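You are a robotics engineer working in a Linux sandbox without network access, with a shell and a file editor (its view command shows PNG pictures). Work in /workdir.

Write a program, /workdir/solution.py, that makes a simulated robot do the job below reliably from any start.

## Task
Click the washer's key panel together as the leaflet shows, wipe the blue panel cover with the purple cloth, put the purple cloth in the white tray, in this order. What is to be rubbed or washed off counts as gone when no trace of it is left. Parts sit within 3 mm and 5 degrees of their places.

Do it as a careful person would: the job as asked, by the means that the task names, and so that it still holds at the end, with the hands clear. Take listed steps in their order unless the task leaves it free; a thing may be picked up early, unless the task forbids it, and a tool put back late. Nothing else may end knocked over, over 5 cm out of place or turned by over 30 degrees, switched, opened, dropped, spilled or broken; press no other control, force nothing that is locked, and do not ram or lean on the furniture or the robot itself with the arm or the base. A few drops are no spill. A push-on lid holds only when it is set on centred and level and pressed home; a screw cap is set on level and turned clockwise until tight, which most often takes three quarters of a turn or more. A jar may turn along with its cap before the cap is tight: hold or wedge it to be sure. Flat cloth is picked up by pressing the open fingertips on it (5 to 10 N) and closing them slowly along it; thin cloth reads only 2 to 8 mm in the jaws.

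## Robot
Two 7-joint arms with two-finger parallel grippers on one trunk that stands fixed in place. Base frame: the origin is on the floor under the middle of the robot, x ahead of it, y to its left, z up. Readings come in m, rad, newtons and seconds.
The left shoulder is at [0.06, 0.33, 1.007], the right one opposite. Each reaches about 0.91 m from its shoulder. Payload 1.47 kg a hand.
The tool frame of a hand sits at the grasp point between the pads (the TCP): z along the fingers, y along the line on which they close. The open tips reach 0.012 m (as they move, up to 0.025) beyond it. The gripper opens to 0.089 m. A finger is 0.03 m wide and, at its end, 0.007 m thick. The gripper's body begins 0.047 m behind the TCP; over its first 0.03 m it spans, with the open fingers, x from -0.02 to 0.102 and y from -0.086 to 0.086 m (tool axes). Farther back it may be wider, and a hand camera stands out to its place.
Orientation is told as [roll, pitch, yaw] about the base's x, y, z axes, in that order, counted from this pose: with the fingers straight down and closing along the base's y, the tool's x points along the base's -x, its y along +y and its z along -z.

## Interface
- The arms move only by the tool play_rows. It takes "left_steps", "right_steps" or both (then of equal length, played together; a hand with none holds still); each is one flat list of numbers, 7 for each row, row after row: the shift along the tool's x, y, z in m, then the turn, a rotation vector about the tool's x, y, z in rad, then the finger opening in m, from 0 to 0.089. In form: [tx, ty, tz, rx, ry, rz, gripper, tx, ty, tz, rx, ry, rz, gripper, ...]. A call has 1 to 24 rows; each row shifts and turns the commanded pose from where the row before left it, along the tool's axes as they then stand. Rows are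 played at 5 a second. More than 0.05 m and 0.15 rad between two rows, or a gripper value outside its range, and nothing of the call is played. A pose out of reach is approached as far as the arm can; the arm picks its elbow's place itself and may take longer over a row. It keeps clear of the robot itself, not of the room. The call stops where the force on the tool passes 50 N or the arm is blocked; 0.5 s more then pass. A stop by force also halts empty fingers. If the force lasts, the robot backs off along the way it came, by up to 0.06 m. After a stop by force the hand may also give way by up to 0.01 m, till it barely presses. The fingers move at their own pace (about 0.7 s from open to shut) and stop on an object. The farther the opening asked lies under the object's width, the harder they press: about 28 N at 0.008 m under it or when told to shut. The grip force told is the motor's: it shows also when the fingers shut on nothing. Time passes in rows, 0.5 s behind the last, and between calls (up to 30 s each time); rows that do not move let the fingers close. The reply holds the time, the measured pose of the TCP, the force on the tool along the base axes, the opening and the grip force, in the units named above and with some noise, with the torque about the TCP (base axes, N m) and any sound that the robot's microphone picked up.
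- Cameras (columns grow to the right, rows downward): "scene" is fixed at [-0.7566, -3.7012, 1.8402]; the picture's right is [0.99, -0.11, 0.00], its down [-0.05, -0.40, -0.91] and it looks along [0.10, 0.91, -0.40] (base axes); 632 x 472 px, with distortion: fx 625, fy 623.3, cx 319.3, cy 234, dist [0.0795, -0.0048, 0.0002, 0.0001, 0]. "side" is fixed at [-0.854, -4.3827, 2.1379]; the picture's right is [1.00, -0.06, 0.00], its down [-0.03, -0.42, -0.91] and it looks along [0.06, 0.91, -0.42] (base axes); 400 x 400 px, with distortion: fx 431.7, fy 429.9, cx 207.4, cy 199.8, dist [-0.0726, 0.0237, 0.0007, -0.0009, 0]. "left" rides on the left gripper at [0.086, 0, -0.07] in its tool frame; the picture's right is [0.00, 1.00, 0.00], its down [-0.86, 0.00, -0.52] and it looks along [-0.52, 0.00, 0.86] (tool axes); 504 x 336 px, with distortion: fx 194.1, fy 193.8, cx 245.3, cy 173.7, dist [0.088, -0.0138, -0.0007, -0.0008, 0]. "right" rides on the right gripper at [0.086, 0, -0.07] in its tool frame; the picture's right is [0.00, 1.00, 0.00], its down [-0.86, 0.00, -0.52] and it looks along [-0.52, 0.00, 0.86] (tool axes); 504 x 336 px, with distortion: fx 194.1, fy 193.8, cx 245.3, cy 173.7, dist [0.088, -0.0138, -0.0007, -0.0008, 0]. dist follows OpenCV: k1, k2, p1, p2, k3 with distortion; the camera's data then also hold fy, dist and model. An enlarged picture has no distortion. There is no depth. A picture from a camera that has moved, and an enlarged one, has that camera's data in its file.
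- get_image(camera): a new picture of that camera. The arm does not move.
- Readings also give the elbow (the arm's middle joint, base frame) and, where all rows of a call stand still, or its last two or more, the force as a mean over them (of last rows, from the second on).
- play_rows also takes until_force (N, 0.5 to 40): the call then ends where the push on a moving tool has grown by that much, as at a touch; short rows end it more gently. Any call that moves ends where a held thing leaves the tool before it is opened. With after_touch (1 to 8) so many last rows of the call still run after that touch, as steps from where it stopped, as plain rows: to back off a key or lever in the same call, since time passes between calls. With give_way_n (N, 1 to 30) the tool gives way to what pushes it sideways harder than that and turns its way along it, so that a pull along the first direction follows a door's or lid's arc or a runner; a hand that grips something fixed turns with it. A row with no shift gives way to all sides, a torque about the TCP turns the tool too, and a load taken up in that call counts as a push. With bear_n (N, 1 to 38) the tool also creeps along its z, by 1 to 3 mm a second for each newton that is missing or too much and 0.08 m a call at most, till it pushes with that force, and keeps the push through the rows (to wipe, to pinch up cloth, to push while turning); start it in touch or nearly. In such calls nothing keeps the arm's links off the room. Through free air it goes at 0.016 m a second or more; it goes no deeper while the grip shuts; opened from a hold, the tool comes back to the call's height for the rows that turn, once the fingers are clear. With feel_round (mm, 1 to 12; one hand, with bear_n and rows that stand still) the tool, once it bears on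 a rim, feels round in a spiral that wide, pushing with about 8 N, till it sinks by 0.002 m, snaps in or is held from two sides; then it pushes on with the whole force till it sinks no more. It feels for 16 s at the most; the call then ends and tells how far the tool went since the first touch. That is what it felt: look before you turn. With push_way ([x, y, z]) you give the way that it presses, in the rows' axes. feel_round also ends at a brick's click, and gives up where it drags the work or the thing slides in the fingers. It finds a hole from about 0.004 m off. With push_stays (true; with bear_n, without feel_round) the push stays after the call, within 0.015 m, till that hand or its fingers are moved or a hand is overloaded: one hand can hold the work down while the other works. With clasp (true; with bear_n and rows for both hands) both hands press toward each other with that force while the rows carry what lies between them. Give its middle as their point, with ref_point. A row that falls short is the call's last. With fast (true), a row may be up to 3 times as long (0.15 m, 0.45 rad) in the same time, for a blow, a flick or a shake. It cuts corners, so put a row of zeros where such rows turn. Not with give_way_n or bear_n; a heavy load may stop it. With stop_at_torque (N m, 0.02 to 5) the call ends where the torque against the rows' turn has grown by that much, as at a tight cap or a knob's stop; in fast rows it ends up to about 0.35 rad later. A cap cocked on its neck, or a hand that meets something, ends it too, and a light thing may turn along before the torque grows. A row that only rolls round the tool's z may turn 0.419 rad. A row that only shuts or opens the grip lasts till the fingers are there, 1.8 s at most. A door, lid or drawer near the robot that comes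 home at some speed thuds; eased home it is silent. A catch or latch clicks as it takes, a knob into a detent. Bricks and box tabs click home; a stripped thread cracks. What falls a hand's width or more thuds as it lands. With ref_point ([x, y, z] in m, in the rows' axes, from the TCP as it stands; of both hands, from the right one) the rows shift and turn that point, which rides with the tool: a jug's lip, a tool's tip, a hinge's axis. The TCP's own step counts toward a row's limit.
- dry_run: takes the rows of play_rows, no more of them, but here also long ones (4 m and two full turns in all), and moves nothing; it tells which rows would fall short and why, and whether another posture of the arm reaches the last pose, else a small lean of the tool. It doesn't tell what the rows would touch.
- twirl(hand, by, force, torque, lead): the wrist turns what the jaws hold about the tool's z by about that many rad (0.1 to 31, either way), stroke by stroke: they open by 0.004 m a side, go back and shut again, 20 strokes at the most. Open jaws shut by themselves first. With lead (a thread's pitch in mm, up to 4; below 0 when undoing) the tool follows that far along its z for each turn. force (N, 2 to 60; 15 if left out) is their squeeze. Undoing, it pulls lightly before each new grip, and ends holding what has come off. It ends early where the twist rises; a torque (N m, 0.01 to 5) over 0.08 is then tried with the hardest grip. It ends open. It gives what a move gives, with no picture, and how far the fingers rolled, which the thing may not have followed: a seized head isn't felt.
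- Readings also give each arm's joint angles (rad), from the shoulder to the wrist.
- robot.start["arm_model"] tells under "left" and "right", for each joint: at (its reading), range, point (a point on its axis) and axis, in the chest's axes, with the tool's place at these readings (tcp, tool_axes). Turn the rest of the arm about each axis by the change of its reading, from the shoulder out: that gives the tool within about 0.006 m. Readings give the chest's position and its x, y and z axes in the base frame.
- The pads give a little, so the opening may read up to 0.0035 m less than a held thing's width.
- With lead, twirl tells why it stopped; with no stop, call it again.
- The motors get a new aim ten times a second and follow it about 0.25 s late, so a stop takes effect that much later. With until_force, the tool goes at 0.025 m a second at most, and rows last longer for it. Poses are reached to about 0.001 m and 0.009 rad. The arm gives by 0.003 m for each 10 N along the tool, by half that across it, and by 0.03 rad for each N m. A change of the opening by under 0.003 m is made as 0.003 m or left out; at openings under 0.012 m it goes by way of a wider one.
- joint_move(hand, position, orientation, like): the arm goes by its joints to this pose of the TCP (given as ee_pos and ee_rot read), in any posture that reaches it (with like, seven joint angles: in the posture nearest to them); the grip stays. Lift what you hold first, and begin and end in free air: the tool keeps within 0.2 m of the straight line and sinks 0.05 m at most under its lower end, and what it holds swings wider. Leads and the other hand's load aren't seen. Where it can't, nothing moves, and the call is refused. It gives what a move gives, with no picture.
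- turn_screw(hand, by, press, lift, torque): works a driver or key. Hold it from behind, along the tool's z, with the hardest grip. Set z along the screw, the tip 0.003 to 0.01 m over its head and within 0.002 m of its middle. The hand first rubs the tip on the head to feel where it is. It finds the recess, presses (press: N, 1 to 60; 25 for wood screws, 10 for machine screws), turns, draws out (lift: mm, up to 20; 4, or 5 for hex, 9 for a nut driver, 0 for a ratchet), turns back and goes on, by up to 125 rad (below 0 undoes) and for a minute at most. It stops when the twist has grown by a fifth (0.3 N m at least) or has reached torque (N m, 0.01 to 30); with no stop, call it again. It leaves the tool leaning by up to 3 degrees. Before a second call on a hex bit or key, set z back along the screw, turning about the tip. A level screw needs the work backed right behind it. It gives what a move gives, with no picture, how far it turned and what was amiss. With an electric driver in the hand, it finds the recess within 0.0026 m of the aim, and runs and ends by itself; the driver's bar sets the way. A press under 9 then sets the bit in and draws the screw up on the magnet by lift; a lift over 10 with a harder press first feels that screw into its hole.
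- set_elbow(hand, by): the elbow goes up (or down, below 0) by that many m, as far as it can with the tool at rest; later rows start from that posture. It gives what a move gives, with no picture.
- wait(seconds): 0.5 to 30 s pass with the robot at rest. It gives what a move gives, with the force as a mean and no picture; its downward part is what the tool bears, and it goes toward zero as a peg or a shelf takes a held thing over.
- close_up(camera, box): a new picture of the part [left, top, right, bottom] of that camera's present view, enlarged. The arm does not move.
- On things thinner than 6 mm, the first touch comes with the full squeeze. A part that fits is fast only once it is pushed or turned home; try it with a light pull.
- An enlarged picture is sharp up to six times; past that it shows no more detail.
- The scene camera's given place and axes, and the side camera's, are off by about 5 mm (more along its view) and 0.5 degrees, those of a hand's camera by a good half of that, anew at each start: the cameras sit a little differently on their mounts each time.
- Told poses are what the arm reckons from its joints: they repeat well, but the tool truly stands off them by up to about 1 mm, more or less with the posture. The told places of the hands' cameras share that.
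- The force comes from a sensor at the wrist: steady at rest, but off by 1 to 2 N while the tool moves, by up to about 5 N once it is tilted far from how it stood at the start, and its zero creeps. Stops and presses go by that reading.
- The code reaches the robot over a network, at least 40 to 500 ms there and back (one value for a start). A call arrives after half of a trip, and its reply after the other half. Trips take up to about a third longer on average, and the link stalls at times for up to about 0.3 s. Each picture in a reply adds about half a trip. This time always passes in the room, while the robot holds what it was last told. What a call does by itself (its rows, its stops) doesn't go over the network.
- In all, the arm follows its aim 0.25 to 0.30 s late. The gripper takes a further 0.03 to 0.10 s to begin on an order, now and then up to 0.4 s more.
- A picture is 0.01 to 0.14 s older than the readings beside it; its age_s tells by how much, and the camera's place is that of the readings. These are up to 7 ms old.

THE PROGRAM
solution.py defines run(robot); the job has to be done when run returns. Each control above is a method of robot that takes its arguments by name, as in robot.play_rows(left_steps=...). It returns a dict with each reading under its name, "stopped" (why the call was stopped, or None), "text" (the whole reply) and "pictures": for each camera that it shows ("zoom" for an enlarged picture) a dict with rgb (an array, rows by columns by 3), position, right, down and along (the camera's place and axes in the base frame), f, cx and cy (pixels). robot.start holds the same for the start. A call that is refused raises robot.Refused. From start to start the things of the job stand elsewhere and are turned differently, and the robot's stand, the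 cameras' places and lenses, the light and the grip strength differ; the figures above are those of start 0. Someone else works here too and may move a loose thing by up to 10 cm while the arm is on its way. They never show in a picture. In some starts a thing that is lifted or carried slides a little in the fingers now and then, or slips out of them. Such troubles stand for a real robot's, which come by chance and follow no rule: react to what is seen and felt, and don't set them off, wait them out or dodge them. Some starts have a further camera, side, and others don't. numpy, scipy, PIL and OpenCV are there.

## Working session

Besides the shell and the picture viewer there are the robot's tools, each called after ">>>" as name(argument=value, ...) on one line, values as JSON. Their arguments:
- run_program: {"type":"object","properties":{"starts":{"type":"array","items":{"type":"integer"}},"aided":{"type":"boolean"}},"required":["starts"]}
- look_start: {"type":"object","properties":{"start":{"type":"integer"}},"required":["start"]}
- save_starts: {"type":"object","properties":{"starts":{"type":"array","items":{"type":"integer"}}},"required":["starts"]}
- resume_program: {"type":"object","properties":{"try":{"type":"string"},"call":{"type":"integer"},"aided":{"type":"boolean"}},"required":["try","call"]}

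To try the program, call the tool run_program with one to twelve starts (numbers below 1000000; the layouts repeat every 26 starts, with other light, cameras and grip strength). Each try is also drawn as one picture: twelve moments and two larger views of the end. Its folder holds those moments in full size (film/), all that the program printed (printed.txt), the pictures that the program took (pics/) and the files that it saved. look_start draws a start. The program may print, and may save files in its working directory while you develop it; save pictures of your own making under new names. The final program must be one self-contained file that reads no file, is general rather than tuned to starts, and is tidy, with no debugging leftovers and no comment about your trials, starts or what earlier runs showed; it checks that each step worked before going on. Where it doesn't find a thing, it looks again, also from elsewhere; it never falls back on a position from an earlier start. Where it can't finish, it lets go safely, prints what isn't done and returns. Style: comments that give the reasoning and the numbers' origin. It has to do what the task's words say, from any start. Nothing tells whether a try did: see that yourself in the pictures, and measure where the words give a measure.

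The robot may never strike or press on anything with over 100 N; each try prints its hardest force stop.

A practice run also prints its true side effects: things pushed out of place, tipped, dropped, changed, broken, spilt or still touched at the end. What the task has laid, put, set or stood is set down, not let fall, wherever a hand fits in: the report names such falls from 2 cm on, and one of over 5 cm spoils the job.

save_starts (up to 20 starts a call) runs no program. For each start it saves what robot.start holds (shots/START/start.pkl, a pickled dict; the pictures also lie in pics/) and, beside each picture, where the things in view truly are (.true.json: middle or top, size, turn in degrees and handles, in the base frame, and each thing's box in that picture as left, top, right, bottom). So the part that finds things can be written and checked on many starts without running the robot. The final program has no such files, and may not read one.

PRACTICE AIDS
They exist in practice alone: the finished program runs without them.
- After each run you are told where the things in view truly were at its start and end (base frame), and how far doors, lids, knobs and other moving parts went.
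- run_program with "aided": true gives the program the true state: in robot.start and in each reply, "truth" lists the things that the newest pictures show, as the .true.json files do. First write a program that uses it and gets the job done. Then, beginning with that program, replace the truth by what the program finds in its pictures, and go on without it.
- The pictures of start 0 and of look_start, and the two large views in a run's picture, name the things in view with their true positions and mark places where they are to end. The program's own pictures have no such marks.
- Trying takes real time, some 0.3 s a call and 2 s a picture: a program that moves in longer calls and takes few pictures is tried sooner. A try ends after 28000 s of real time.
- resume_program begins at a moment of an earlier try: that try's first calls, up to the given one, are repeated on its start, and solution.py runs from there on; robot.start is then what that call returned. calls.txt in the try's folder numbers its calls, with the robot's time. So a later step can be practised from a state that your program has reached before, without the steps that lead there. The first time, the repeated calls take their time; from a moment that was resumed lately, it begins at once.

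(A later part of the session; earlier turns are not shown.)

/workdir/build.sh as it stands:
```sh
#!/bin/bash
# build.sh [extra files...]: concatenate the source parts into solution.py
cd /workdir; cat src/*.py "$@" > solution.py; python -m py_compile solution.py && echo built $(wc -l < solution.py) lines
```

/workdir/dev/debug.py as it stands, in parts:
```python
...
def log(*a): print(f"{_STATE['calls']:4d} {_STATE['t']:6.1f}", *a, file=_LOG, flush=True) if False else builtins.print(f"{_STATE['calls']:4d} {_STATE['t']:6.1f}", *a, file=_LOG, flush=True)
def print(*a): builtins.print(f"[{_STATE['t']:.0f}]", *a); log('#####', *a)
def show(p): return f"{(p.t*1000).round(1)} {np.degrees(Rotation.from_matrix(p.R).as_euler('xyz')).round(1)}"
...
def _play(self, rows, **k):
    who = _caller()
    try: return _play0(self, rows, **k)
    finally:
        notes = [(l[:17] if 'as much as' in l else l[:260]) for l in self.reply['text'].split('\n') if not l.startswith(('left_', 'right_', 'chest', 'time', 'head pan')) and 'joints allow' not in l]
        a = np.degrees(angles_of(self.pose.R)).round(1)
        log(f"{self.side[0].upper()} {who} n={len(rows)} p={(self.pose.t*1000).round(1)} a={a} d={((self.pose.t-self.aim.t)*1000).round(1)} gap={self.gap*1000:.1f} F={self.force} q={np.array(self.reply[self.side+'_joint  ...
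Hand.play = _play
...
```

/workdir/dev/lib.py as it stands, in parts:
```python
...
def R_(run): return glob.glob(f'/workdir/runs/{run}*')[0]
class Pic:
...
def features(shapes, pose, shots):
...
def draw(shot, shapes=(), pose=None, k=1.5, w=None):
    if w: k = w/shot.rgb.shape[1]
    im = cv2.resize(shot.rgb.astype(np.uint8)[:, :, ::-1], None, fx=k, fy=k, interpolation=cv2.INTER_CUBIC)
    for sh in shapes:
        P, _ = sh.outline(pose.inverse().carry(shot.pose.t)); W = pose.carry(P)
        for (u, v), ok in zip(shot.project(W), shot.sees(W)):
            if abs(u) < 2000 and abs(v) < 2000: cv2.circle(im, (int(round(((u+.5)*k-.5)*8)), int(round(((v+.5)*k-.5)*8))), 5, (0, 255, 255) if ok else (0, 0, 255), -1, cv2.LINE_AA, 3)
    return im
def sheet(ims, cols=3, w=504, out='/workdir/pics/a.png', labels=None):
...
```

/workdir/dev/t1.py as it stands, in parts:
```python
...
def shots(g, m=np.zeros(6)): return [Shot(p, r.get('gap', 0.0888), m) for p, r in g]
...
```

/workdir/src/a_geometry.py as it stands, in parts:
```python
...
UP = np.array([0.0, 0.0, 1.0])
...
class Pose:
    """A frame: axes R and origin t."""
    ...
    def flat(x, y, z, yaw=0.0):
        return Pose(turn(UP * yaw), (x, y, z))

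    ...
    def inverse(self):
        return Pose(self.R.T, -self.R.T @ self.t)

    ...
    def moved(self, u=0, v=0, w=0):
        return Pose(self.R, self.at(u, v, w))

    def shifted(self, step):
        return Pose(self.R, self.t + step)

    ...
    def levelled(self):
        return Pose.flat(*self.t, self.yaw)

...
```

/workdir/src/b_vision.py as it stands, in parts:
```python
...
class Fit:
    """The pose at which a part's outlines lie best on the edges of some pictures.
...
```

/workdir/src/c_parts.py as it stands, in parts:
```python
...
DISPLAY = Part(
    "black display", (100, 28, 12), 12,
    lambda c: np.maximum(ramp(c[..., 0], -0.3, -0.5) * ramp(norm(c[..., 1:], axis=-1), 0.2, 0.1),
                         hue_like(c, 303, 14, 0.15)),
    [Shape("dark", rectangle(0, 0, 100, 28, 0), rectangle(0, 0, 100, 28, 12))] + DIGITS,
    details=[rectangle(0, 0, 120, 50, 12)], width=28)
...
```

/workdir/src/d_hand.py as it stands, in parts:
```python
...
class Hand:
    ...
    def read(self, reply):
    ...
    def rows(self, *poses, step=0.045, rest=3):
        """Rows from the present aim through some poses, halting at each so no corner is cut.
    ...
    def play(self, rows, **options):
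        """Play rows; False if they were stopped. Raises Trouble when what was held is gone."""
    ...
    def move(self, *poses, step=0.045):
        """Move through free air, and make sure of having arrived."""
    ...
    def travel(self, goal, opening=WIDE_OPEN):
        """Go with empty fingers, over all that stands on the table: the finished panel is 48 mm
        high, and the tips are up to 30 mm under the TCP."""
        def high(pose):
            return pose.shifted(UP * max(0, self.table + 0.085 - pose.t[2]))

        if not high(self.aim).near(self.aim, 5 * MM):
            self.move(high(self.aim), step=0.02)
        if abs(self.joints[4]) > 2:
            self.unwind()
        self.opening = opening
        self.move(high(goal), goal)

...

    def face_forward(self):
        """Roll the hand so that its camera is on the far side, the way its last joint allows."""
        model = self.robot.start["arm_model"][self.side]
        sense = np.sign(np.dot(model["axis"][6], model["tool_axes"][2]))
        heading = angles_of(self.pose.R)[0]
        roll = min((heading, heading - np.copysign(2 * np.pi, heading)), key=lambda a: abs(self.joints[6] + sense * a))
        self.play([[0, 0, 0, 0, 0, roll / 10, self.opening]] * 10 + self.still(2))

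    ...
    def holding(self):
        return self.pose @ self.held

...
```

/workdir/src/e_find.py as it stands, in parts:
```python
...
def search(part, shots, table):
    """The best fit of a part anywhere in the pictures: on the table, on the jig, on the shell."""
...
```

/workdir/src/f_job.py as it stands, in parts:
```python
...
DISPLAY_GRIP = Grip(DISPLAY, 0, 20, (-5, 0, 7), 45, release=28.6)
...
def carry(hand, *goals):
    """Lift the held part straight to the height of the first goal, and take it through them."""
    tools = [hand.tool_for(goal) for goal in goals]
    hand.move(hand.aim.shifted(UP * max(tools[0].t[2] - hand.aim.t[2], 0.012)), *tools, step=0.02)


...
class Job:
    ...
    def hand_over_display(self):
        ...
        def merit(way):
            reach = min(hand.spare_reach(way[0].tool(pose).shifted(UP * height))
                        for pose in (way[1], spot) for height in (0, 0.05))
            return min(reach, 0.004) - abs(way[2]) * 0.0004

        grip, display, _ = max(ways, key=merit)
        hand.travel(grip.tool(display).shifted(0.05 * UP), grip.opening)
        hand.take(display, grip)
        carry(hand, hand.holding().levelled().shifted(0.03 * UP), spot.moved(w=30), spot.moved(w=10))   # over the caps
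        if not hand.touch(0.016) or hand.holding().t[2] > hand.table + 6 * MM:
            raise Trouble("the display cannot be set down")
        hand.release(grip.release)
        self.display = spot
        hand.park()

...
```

```bash
cd /workdir && sed 's/\[".*//; s/\[.left hand out.*//; s/\[.right hand out.*//' runs/022_start30/printed.txt | cut -c1-140 | head -32
```

```text
park right t 9.3 [-0.1  -0.25  0.17  2.43  0.04  0.7   0.04] [ 0.04 -0.32  1.3 ] [ 499.8 -300.2  950.3] [-0.1 14.8  0.1] 
view right t 13.1 [ 0.36  0.77  0.44  1.36 -0.76  1.45  2.37] [ 0.28 -0.23  1.19] [583.8 -60.3 848.7] [-79.9  31.1   0. ] 
view right t 16.3 [-0.2   0.62  0.74  1.68 -0.5   1.02  1.4 ] [ 0.27 -0.34  1.22] [ 602.1 -107.   855.3] [-40.2   1.    0.1] 
view right t 19.3 [-0.31  0.39  0.8   2.11 -0.87  0.56  1.1 ] [ 0.21 -0.34  1.26] [569.6 -97.  854.3] [ 0.4 21.2 -0. ] 
view right t 22.3 [-0.3   0.75  0.94  1.64 -0.66  1.09  0.12] [ 0.28 -0.36  1.2 ] [601.8 -87.3 855.3] [40.   0.8  0.1] 
view right t 25.5 [-0.95  0.98  1.3   2.04 -0.71  0.66 -0.76] [ 0.25 -0.51  1.16] [ 583.8 -133.4  850.6] [79.8 31.   0. ] 
park right t 29.3 [-2.    0.46  2.14  2.4  -0.6   0.82  0.52] [ 0.06 -0.44  1.28] [ 499.5 -300.4  950. ] [-0.  15.1 -0.3] 
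elbow right t 30.6 [-2.31  0.33  2.41  2.42 -0.38  0.74  0.35] [ 0.05 -0.4   1.3 ] [ 499.5 -300.3  949.8] [-0.  15.1 -0.3] 
jm right t 34.5 [ 0.07  0.11  0.03  1.92 -0.    1.1   0.1 ] [ 0.14 -0.32  1.29] [ 560.2 -279.7  960.8] [0.  0.1 0.1] []
park right t 36.2 [ 0.06 -0.24  0.02  2.44 -0.03  0.69  0.09] [ 0.04 -0.33  1.3 ] [ 499.7 -300.1  948.7] [ 0.1 15.  -0.2] 
view right t 40.0 [ 0.47  0.74  0.27  1.38 -0.65  1.4   2.33] [ 0.26 -0.21  1.19] [582.9 -60.4 849.3] [-80.1  31.    0.1] 
elbow right t 41.1 [ 0.47  0.74  0.27  1.38 -0.65  1.4   2.33] [ 0.26 -0.21  1.19] [582.9 -60.4 849.4] [-80.1  31.    0.1] 
view right t 44.3 [-0.04  0.56  0.53  1.69 -0.35  0.98  1.31] [ 0.26 -0.31  1.23] [ 602.3 -106.8  855.5] [-39.9   0.7  -0.1] 
elbow right t 45.6 [ 0.12  0.52  0.32  1.69 -0.21  0.96  1.22] [ 0.24 -0.29  1.24] [ 602.4 -106.9  855.8] [-40.    0.7  -0.1] 
view right t 48.6 [ 0.14  0.29  0.32  2.14 -0.59  0.45  0.93] [ 0.19 -0.3   1.27] [569.8 -96.8 854.8] [-0.3 21.1 -0.1] 
elbow right t 49.7 [ 0.14  0.29  0.32  2.14 -0.59  0.45  0.93] [ 0.19 -0.3   1.27] [569.8 -96.8 854.8] [-0.3 21.1 -0.1] 
view right t 52.7 [-0.03  0.59  0.55  1.66 -0.35  0.98 -0.06] [ 0.26 -0.31  1.23] [602.3 -87.3 855.3] [40.   0.8  0.3] 
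elbow right t 54.0 [ 0.09  0.55  0.4   1.66 -0.24  0.96 -0.13] [ 0.25 -0.29  1.23] [602.4 -87.3 855.4] [40.   0.9  0.3] 
view right t 57.1 [-0.63  0.54  0.92  2.08  0.17  0.53 -1.37] [ 0.23 -0.4   1.24] [ 584.2 -133.7  849.9] [80.1 30.9  0. ] 
elbow right t 58.6 [-0.26  0.39  0.53  2.06  0.55  0.6  -1.63] [ 0.22 -0.34  1.26] [ 584.1 -133.6  850.2] [80.  30.9  0. ] 
park right t 62.4 [-0.38 -0.28  0.44  2.44  0.16  0.7  -0.04] [ 0.04 -0.3   1.3 ] [ 499.6 -299.8  950.2] [ 0.3 15.2 -0.2] 
elbow right t 63.5 [-0.38 -0.28  0.44  2.44  0.16  0.7  -0.05] [ 0.04 -0.3   1.3 ] [ 499.6 -299.7  950.1] [ 0.3 15.2 -0.2] 
jm right t 65.0 [ 0.08  0.11  0.02  1.93 -0.    1.1   0.1 ] [ 0.14 -0.32  1.29] [ 559.7 -279.8  959.9] [0.1 0.1 0. ] []
park right t 66.8 [ 0.06 -0.24  0.01  2.43 -0.02  0.7   0.09] [ 0.04 -0.33  1.3 ] [ 499.6 -300.   949.9] [ 0.1 14.7  0.1] 
park left t 69.0 [ 0.54 -0.27 -0.45  2.43 -0.22  0.71  0.24] [0.04 0.37 1.3 ] [500.  300.2 950.1] [ 0.1 15.   0.1] 
view left t 72.8 [ 0.67  0.47 -0.25  1.88  0.95  0.68 -1.66] [0.21 0.23 1.25] [582.8   9.7 850.2] [-80.1  31.2   0.1] 
view left t 76.0 [ 0.98  0.81 -0.57  1.31  0.44  1.13 -0.34] [0.22 0.14 1.18] [601.4 -36.7 855.8] [-40.2   1.    0.4] 
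view left t 79.0 [ 1.44  0.68 -0.88  1.85  0.48  0.59  0.38] [0.13 0.13 1.22] [570.2 -26.9 855.4] [ 0.1 20.8 -0.1] 
view left t 82.0 [ 1.13  0.89 -0.85  1.34  0.66  1.2   0.93] [0.2  0.12 1.17] [601.9 -17.  855.6] [39.7  1.   0. ] 
view left t 85.2 [ 1.11  1.24 -1.    0.75  0.5   1.61  1.91] [0.23 0.09 1.08] [585.  -55.7 852.5] [80.2 25.9 -0.1] 
park left t 89.0 [ 2.37  0.35 -2.33  2.42  0.38  0.74 -0.21] [0.04 0.26 1.29] [500.5 299.8 949.4] [ 0.1 15.  -0.2] 
elbow left t 90.3 [ 2.6   0.29 -2.54  2.43  0.24  0.71 -0.1 ] [0.04 0.28 1.3 ] [500.5 299.7 949.3] [ 0.1 15.  -0.2] 
```

```bash
cd /workdir && python - <<'E'
def sub(path, old, new):
    s = open(path).read()
    assert s.count(old) >= 1, (path, old)
    open(path, 'w').write(s.replace(old, new))
d='/workdir/src/d_hand.py'
s=open(d).read()
a=s.index('        if abs(self.joints[4]) > 2:'); b=s.index('    def face_forward')
s=s[:a]+'''        if abs(self.joints[2]) > 1.1 or abs(self.joints[4]) > 2:
            self.park()
        if not self.part:
            self.opening = opening
        self.move(high(goal), goal)

    def park(self):
        """Get out of the way, and into a plain posture: with many moves the elbow drifts sideways,
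        till the shoulder or the wrist flips over and comes near the end of its range."""
        if self.aim.t[2] < self.table + 0.15:   # this way of moving may sink by 0.05 m
            self.play(self.rows(Pose(self.aim.R, [*self.aim.t[:2], self.table + 0.16]), step=0.03))
        self.read(self.robot.joint_move(hand=self.side, position=[0.56, 0.28 * self.outward, self.table + 0.22],
                                        orientation=[0, 0, np.pi], like=[0, 0.1, 0, 2, 0, 1.1, 0]))
        self.aim = self.pose

'''+s[b:]
open(d,'w').write(s)
sub('/workdir/src/f_job.py','carry(hand, hand.holding().levelled().shifted(0.03 * UP), spot.moved(w=30), spot.moved(w=10))   # over the caps',
 'before = Pose.flat(min(spot.t[0], self.shell.t[0] - 0.09), min(display.t[1], self.shell.t[1] - 0.26), hand.table, spot.yaw)\n        carry(hand, before.moved(w=40), spot.moved(w=40), spot.moved(w=10))   # over the caps, round the shell\'s end')
sub('/workdir/dev/debug.py',"q={np.array(self.reply[self.side+'_joint angles']).round(1)}","q={np.array(self.reply[self.side+'_joint angles']).round(1)} e={self.reply[self.side+'_elbow'][1]:.2f}")
E
cat > dev/t10.py <<'E'
exec(open('/workdir/dev/lib.py').read())
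ims=[]
for run,n in (('021_start30',28),('021_start32',29)):
    import re
    n=[int(m[1]) for l in open(R_(run)+'/log.txt') for m in [re.search(r'PIC (\d+) left lower_into_seat<fit_display',l)] if m][0]
    p = Pic(run, n)
    f = Fit(DISPLAY.shapes, p.expected, p.shots, [4,1,4,1.2,3.2,1.2], pivot=DISPLAY_GRIP.point)
    print(n, show(p.expected.inverse()@f.pose), round(f.share,2), round(f.weakest,2), f.count, features(DISPLAY.shapes, f.pose, p.shots[1:]))
    ims += [draw(p.shots[1],k=1.3), draw(p.shots[1], DISPLAY.shapes, f.pose,k=1.3)]
sheet(ims,2,655)
E
python dev/t10.py
```

```text
28 [-0.1 -0.1 -0.2] [0.  0.8 0.1] 0.72 0.23 571 {0: (95, 0.38, 0.13), 3: (35, 1.0, -0.04), 6: (33, 1.0, 0.01), 9: (33, 0.97, -0.09), 12: (33, 1.0, -0.08), 15: (33, 1.0, -0.02), 18: (33, 1.0, -0.02), 21: (33, 1.0, -0.05), 24: (33, 0.97, -0.03), 27: (33, 1.0, -0.1)}
31 [-0.3  1.1 -0.6] [-0.2  0.4  0. ] 0.64 0.13 502 {0: (95, 0.25, 0.54), 3: (35, 1.0, -0.1), 6: (33, 0.97, 0.15), 9: (33, 0.97, 0.08), 12: (33, 1.0, 0.02), 15: (33, 1.0, 0.01), 18: (33, 1.0, 0.03), 21: (33, 1.0, 0.09), 24: (33, 0.94, 0.04), 27: (33, 0.94, -0.01)}
```

View /workdir/pics/a.png

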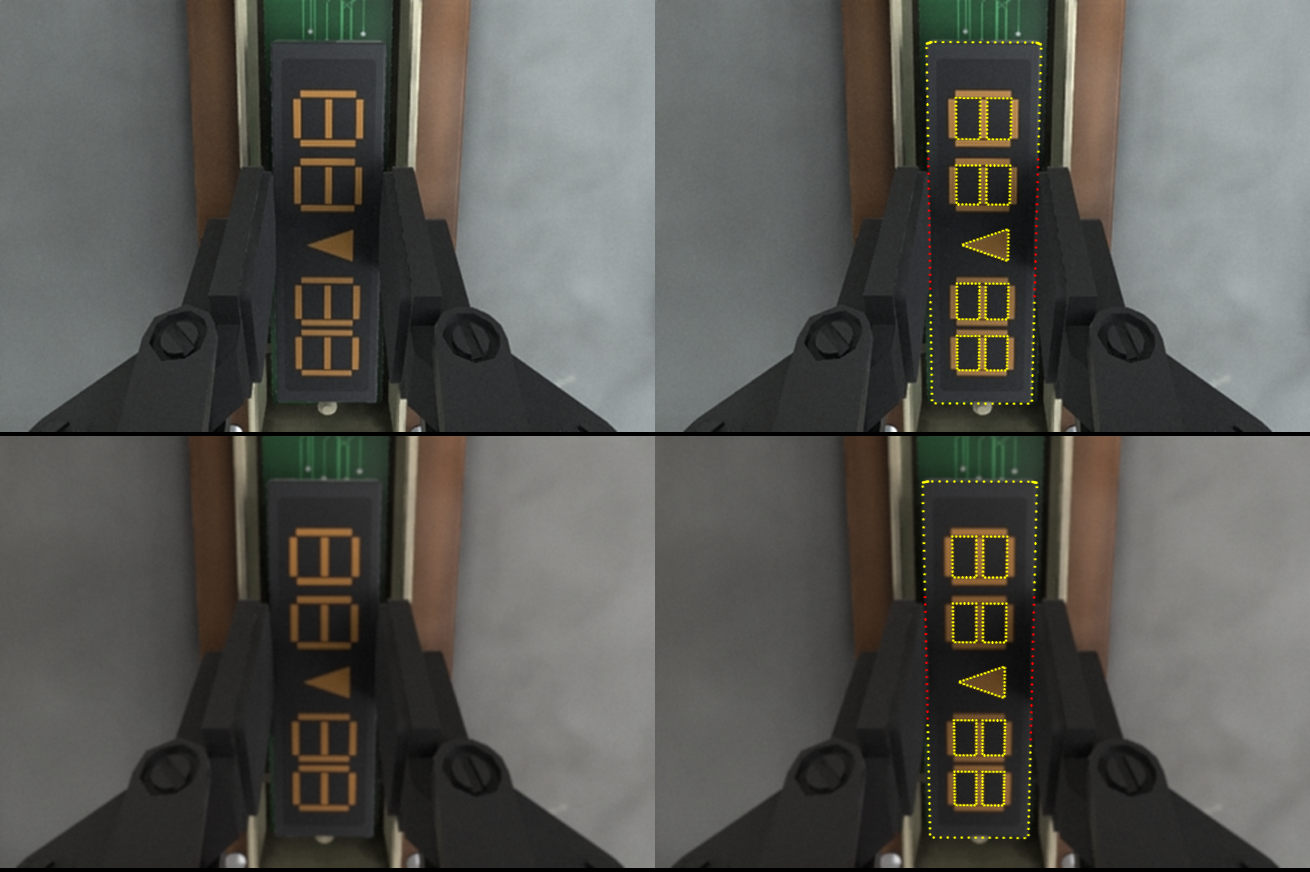

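```bash
cd /workdir && nproc && for s in 30 31 32; do ls -l --time-style=full-iso runs/021_start$s/shots/001.pkl runs/021_start$s/log.txt runs/021_start$s/film.png | awk '{print $7, $9}'; ls runs/021_start$s/pics | wc -l; done; sed -i 's/lower_into_seat(hand, DISPLAY_GRIP, DISPLAY.shapes, hover, 13.8)/lower_into_seat(hand, DISPLAY_GRIP, DIGITS, hover, 13.8)/' src/f_job.py; ./build.sh dev/debug.py
```

```text
2
00:00:00.000000000 runs/021_start30/film.png
04:36:18.612949304 runs/021_start30/log.txt
04:28:52.803742712 runs/021_start30/shots/001.pkl
170
00:00:00.000000000 runs/021_start31/film.png
04:34:30.316954168 runs/021_start31/log.txt
04:28:54.008969271 runs/021_start31/shots/001.pkl
170
00:00:00.000000000 runs/021_start32/film.png
04:36:40.258159712 runs/021_start32/log.txt
04:28:52.483420243 runs/021_start32/shots/001.pkl
188
built 1398 lines
```

>>> run_program(starts=[30,31], aided=true)

```text
start 30: the program ran to its end; ended at 479 s after 281 calls; force stops 0; side effects: none; picture: runs/023_start30/film.png
truly, at the start (base frame, m): green circuit board middle [0.669, 0.061, 0.747], turned -91.0 degrees; black display block middle [0.744, -0.309, 0.746], turned -118.0 degrees; blue panel cover middle [0.592, 0.033, 0.747], turned -90.0 degrees; silver key cap middle [0.625, -0.264, 0.75], turned -147.0 degrees; silver key cap middle [0.649, -0.147, 0.75], turned 179.0 degrees; silver key cap middle [0.723, -0.192, 0.75], turned -179.0 degrees; silver key cap middle [0.649, -0.187, 0.75], turned 178.0 degrees; red key cap middle [0.568, -0.217, 0.75], turned -162.0 degrees; green key cap middle [0.769, -0.22, 0.75], turned 171.0 degrees; purple cloth middle [0.62, 0.382, 0.743], its own corners [[0.53, 0.426, 0.742], [0.531, 0.425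, 0.745], [0.71, 0.421, 0.745], [0.709, 0.424, 0.742]], 56% lying open; panel tray top [0.86, 0.385, 0.744], turned -90.0 degrees; teal t-shirt middle [0.771, -0.689, 0.742], its own corners (two of the hem, then the upper outer ends) [[0.565, -0.887, 0.742], [0.518, -0.557, 0.742], [0.85, -0.424, 0.743], [0.92, -0.923, 0.743]], the middle of its top edge [0.972, -0.661, 0.742], 100% lying open
truly, at the end (base frame, m): green circuit board middle [0.76, 0.05, 0.767], turned -90.0 degrees; black display block middle [0.761, 0.155, 0.769], turned -90.0 degrees; blue panel cover middle [0.761, 0.05, 0.772], turned -90.0 degrees; silver key cap middle [0.76, 0.01, 0.779], turned -116.0 degrees; silver key cap middle [0.76, 0.04, 0.778], turned -165.0 degrees; silver key cap middle [0.723, -0.192, 0.75], turned -179.0 degrees; silver key cap middle [0.649, -0.187, 0.75], turned 178.0 degrees; red key cap middle [0.568, -0.217, 0.75], turned -162.0 degrees; green key cap middle [0.769, -0.22, 0.75], turned 171.0 degrees; purple cloth middle [0.62, 0.382, 0.743], its own corners [[0.53, 0.426, 0.742], [0.531, 0.425, 0.745], [0.71, 0.421, 0.745], [0.709, 0.424, 0.742]], 56% lying open; beige panel shell middle [0.761, 0.05, 0.764], turned -90.0 degrees; leaflet middle [1.006, 0.034, 0.873], turned -102.0 degrees; white tray middle [0.86, 0.385, 0.755], turned -90.0 degrees
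[106] Done: the board on its pins
[204] Done: the display on its header
[270] Done: the cover on the shell
[312]   the silver cap does not snap: once more
[334] Done: the silver cap in hole 1
[382]   the silver cap does not snap: once more
[396]   the silver cap does not snap: once more
[409]   the silver cap does not snap: once more
[423]   the silver cap does not snap: once more
[437]   the silver cap does not snap: once more
[451]   the silver cap does not snap: once more
[465]   the silver cap does not snap: once more
[479] Giving up: the silver cap does not snap. Not done: the silver cap in hole 2, the silver cap in hole 3, the silver cap in hole 4, the red cap in hole 5, the green cap in hole 6, the check of the caps, the cover wiped, the cloth in the tray.

start 31: the program ran to its end; ended at 435 s after 256 calls; force stops 0; side effects: none; picture: runs/023_start31/film.png
truly, at the start (base frame, m): green circuit board middle [0.662, 0.09, 0.747], turned -85.0 degrees; black display block middle [0.772, -0.276, 0.746], turned -67.0 degrees; blue panel cover middle [0.578, 0.108, 0.747], turned -90.0 degrees; silver key cap middle [0.557, -0.249, 0.75], turned -180.0 degrees; silver key cap middle [0.673, -0.128, 0.75], turned 146.0 degrees; silver key cap middle [0.686, -0.192, 0.75], turned -180.0 degrees; silver key cap middle [0.641, -0.258, 0.75], turned 163.0 degrees; red key cap middle [0.543, -0.146, 0.75], turned -144.0 degrees; green key cap middle [0.65, -0.347, 0.75], turned -163.0 degrees; purple cloth middle [0.62, 0.382, 0.743], its own corners [[0.53, 0.426, 0.742], [0.531, 0.425, 0.745], [0.71, 0.421, 0.745], [0.709, 0.424, 0.742]], 56% lying open; panel tray top [0.86, 0.385, 0.744], turned -90.0 degrees; beige panel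 shell middle [0.76, 0.05, 0.764], turned -90.0 degrees
truly, at the end (base frame, m): green circuit board middle [0.76, 0.049, 0.767], turned -90.0 degrees; black display block middle [0.76, 0.148, 0.772], turned -90.0 degrees; blue panel cover middle [0.578, 0.108, 0.747], turned -90.0 degrees; purple cloth middle [0.62, 0.382, 0.743], its own corners [[0.53, 0.426, 0.742], [0.531, 0.425, 0.745], [0.71, 0.421, 0.745], [0.709, 0.424, 0.742]], 56% lying open; panel tray top [0.86, 0.385, 0.744], turned -90.0 degrees; beige panel shell middle [0.76, 0.049, 0.764], turned -90.0 degrees; leaflet middle [0.945, -0.023, 0.873], turned -97.0 degrees; white tray middle [0.86, 0.385, 0.755], turned -90.0 degrees
[91] Done: the board on its pins
[186]   the display is not seen on its header: once more
[230]   the black display is not to be found within the left hand's reach: once more
[261]   the black display is not to be found within the right hand's reach: once more
[288]   the black display is not to be found within the right hand's reach: once more
[320]   the black display is not to be found within the right hand's reach: once more
[365]   the black display is not to be found within the right hand's reach: once more
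[394]   the black display is not to be found within the right hand's reach: once more
[435] Giving up: the black display is not to be found within the right hand's reach. Not done: the display on its header, the cover on the shell, the silver cap in hole 1, the silver cap in hole 2, the silver cap in hole 3, the silver cap in hole 4, the red cap in hole 5, the green cap in hole 6, the check of the caps, the cover wiped, the cloth in the tray.
```

```bash
cd /workdir; sed -i 's/; s\/\\\[ \/\[\/g/; s\/\\[ \/[\/g; s\/ q=\\[[^]]*\\]\/\/; s\/ (right hand)\/\/; s\/ (left hand)\/\//' dev/lg.sh; cat dev/lg.sh; dev/lg.sh 023_start31 148 200 230
```

```text
#!/bin/bash
# lg.sh RUN FROM TO [width]: the log between two robot times, fits of searches left out
awk -v a=$2 -v b=$3 '$2>=a && $2<=b' /workdir/runs/$1*/log.txt | grep -v "refine<search" | awk '/find_in_hand/{n++; if(n>3) next} !/find_in_hand/{n=0} {print}' | sed 's/  */ /g; s/\[ /[/g; s/ q=\[[^]]*\]//; s/ (right hand)//; s/ (left hand)//' | cut -c1-${4:-210}
 99 151.2 L carry<fit_display n=16 p=[762. 152.5 813.2] a=[-90.2 20. -0.1] d=[-0. -0.3 -0.2] gap=28.2 F=[0.4 0.2 -0.7] e=0.31
 101 151.2 PIC 26 left lower_into_seat<fit_display [(332, 504)]
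 101 151.2 fit other find_in_hand<lower_into_seat [763.7 152.9 778.2] [-0.3 -0.4 -90. ] moved [-0.1 1.6 0.4] [-0.3 -0.4 0.1] share 0.97 weak 0.82 n 578
 102 153.3 L nudge<lower_into_seat n=6 p=[760.1 152.8 812.9] a=[-90.4 19.8 0.4] d=[-0.2 0.3 -0. ] gap=28.2 F=[0.2 0.1 -0.6] e=0.31
 104 153.3 PIC 27 left lower_into_seat<fit_display [(332, 504)]
 104 153.3 fit other find_in_hand<lower_into_seat [762.2 152.9 778. ] [0.6 -0.2 -90.2] moved [0.4 0.1 0. ] [0.4 -0. -0.2] share 0.97 weak 0.82 n 580
 105 156.1 L touch<lower_into_seat n=11 p=[760.3 152.8 798.2] a=[-90.4 19.8 0.4] d=[0. 0. 0.] gap=28.2 F=[0.2 0.1 0.4] e=0.31 stopped in row 10
 106 157.5 L jaws<release n=4 p=[760.4 152.8 798.7] a=[-90.4 19.8 0.3] d=[0.1 0. 0.5] gap=28.2 F=[0.2 0.3 0.9] e=0.31
 107 160.1 L rise<fit_display n=10 p=[760.5 152.8 812.5] a=[-90.4 19.8 0.3] d=[0.2 0. 0.3] gap=28.2 F=[0.3 0. -0.6] e=0.31
 108 161.5 L travel<press_home n=4 p=[760.6 152.7 823.6] a=[-90.4 19.8 0.3] d=[0.2 -0.1 -0.4] gap=28.2 F=[0.3 -0.1 -0.7] e=0.31
 109 163.3 L travel<press_home n=6 p=[762.5 147.1 811.8] a=[-90.2 19.9 -0.3] d=[0.3 -0.2 -0.1] gap=28.2 F=[0.2 0.2 -0.7] e=0.31
 110 164.1 L press_home<fit_display n=1 p=[762.6 147.1 812. ] a=[-90.2 19.9 -0.2] d=[0.3 -0.1 0.1] gap=28.2 F=[0.2 0.2 -0.6] e=0.31
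 111 168.6 L touch<press_home n=25 p=[762.4 147.1 802.6] a=[-90.2 19.8 -0.2] d=[0. 0. 0.] gap=28.2 F=[0.1 0. 0.1] e=0.31 stopped in row 19
 112 169.8 L press_home<fit_display n=3 p=[762.3 147.1 802.7] a=[-90.2 19.8 -0.2] d=[-0.1 0. 0.1] gap=28.2 F=[-0.1 0. -0.2] e=0.31
 113 171.6 L bear<press_home n=6 p=[761.5 147.1 802.1] a=[-90.4 19.8 0.3] d=[1.7 -0.5 7. ] gap=28.2 F=[-0.1 -0.8 7.1] e=0.31
 114 173.3 L bear<press_home n=6 p=[761.2 146.9 801.9] a=[-90.6 19.8 0.8] d=[3.7 -0.5 13. ] gap=28.2 F=[-0.1 0.5 13. ] e=0.31
 115 174.9 L bear<press_home n=5 p=[761. 147. 801.7] a=[-90.7 20. 1. ] d=[5.1 -1. 17.2] gap=28.2 F=[-0.8 0. 17. ] e=0.31
 116 176.6 L bear<press_home n=5 p=[759.8 146.7 800.1] a=[-90.7 20.1 1.3] d=[5.9 -1.5 20.2] gap=28.2 F=[-0.1 -0.2 21. ] e=0.31
 117 178.2 L bear<press_home n=5 p=[759.6 146.8 800.1] a=[-90.8 20.3 1.6] d=[7.3 -1.5 24.6] gap=28.2 F=[0.4 -0.7 25.2] e=0.32
 118 181.2 L bear<press_home n=12 p=[760.4 145.3 800.4] a=[-90.3 20.1 -0.2] d=[0. -0.3 0.6] gap=28.2 F=[-0.1 0.6 2. ] e=0.31
 119 182.6 L rise<press_home n=4 p=[760.4 145.5 814.7] a=[-90.2 19.9 -0.2] d=[0. -0.1 -0.1] gap=28.2 F=[0.2 0.2 -0.5] e=0.31
 120 184.0 L travel<display_on_header n=4 p=[760.3 145.3 823.7] a=[-90.2 19.9 -0.2] d=[-0.1 -0.2 -0.3] gap=28.2 F=[0.4 0. -0.6] e=0.31
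 121 185.6 L travel<display_on_header n=5 p=[761.6 207.4 862. ] a=[-90.2 20.1 0.2] d=[-0.7 -0.1 -0.4] gap=89.0 F=[0.5 0. -0.2] e=0.34
 123 185.6 PIC 28 left display_on_header<fit_display [(332, 504)]
 123 185.6 fit other display_on_header<fit_display [761.1 154.8 764.2] [0. 0.1 -90.1] moved [-1.7 -1.1 2.2] [0. 0.1 -0. ] share 0.21 weak 0.11 n 124
 123 185.6 fit board display_on_header<fit_display [761.3 48.5 758.8] [-0.1 0. -89.9] moved [-0.4 -0.8 -0.2] [-0.1 0. 0.2] share 0.41 weak 0.00 n 275
 123 185.6 ##### the display is not seen on its header: once more
 124 187.3 L travel<display_on_header n=4 p=[761.6 207.5 862. ] a=[-90.2 20.1 0.2] d=[-0.7 0. -0.4] gap=89.0 F=[0.4 -0.2 -0.3] e=0.34
 126 187.3 PIC 29 left display_on_header<fit_display [(332, 504)]
 126 187.3 fit other display_on_header<fit_display [761.1 154.8 764.2] [0. 0.1 -90.1] moved [-1.7 -1.1 2.2] [0. 0.1 -0. ] share 0.20 weak 0.09 n 121
 126 187.3 fit board display_on_header<fit_display [761.3 48.6 758.8] [-0. 0. -89.9] moved [-0.5 -0.8 -0.2] [-0. 0. 0.2] share 0.40 weak 0.00 n 266
 127 189.7 L travel<find n=7 p=[672. 74.6 834.9] a=[-89.9 20.1 -0.3] d=[1.2 0.1 0.4] gap=89.0 F=[0.3 0.2 -0.4] e=0.31
 129 189.7 PIC 30 left find<fit_display [(332, 504)]
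 129 189.7 fit display refine<find [670.8 50.2 739.1] [0. 0. -90.1] moved [0. 0. 0.] [0. 0. 0.] share 0.00 weak 0.00 n 0
 130 194.8 L travel<survey n=16 p=[583.3 79.3 954.7] a=[-0.3 31.1 0.1] d=[0.2 -0.7 0. ] gap=89.0 F=[0. -0.5 0. ] e=0.29
 131 194.8 PIC 31 left survey<leads []
 132 198.8 L travel<survey n=8 p=[682.8 260. 954.4] a=[0.1 31.1 0.2] d=[-0.3 0. -0.3] gap=89.0 F=[-0.1 -0.2 0. ] e=0.30
 133 198.8 PIC 32 left survey<leads []
```

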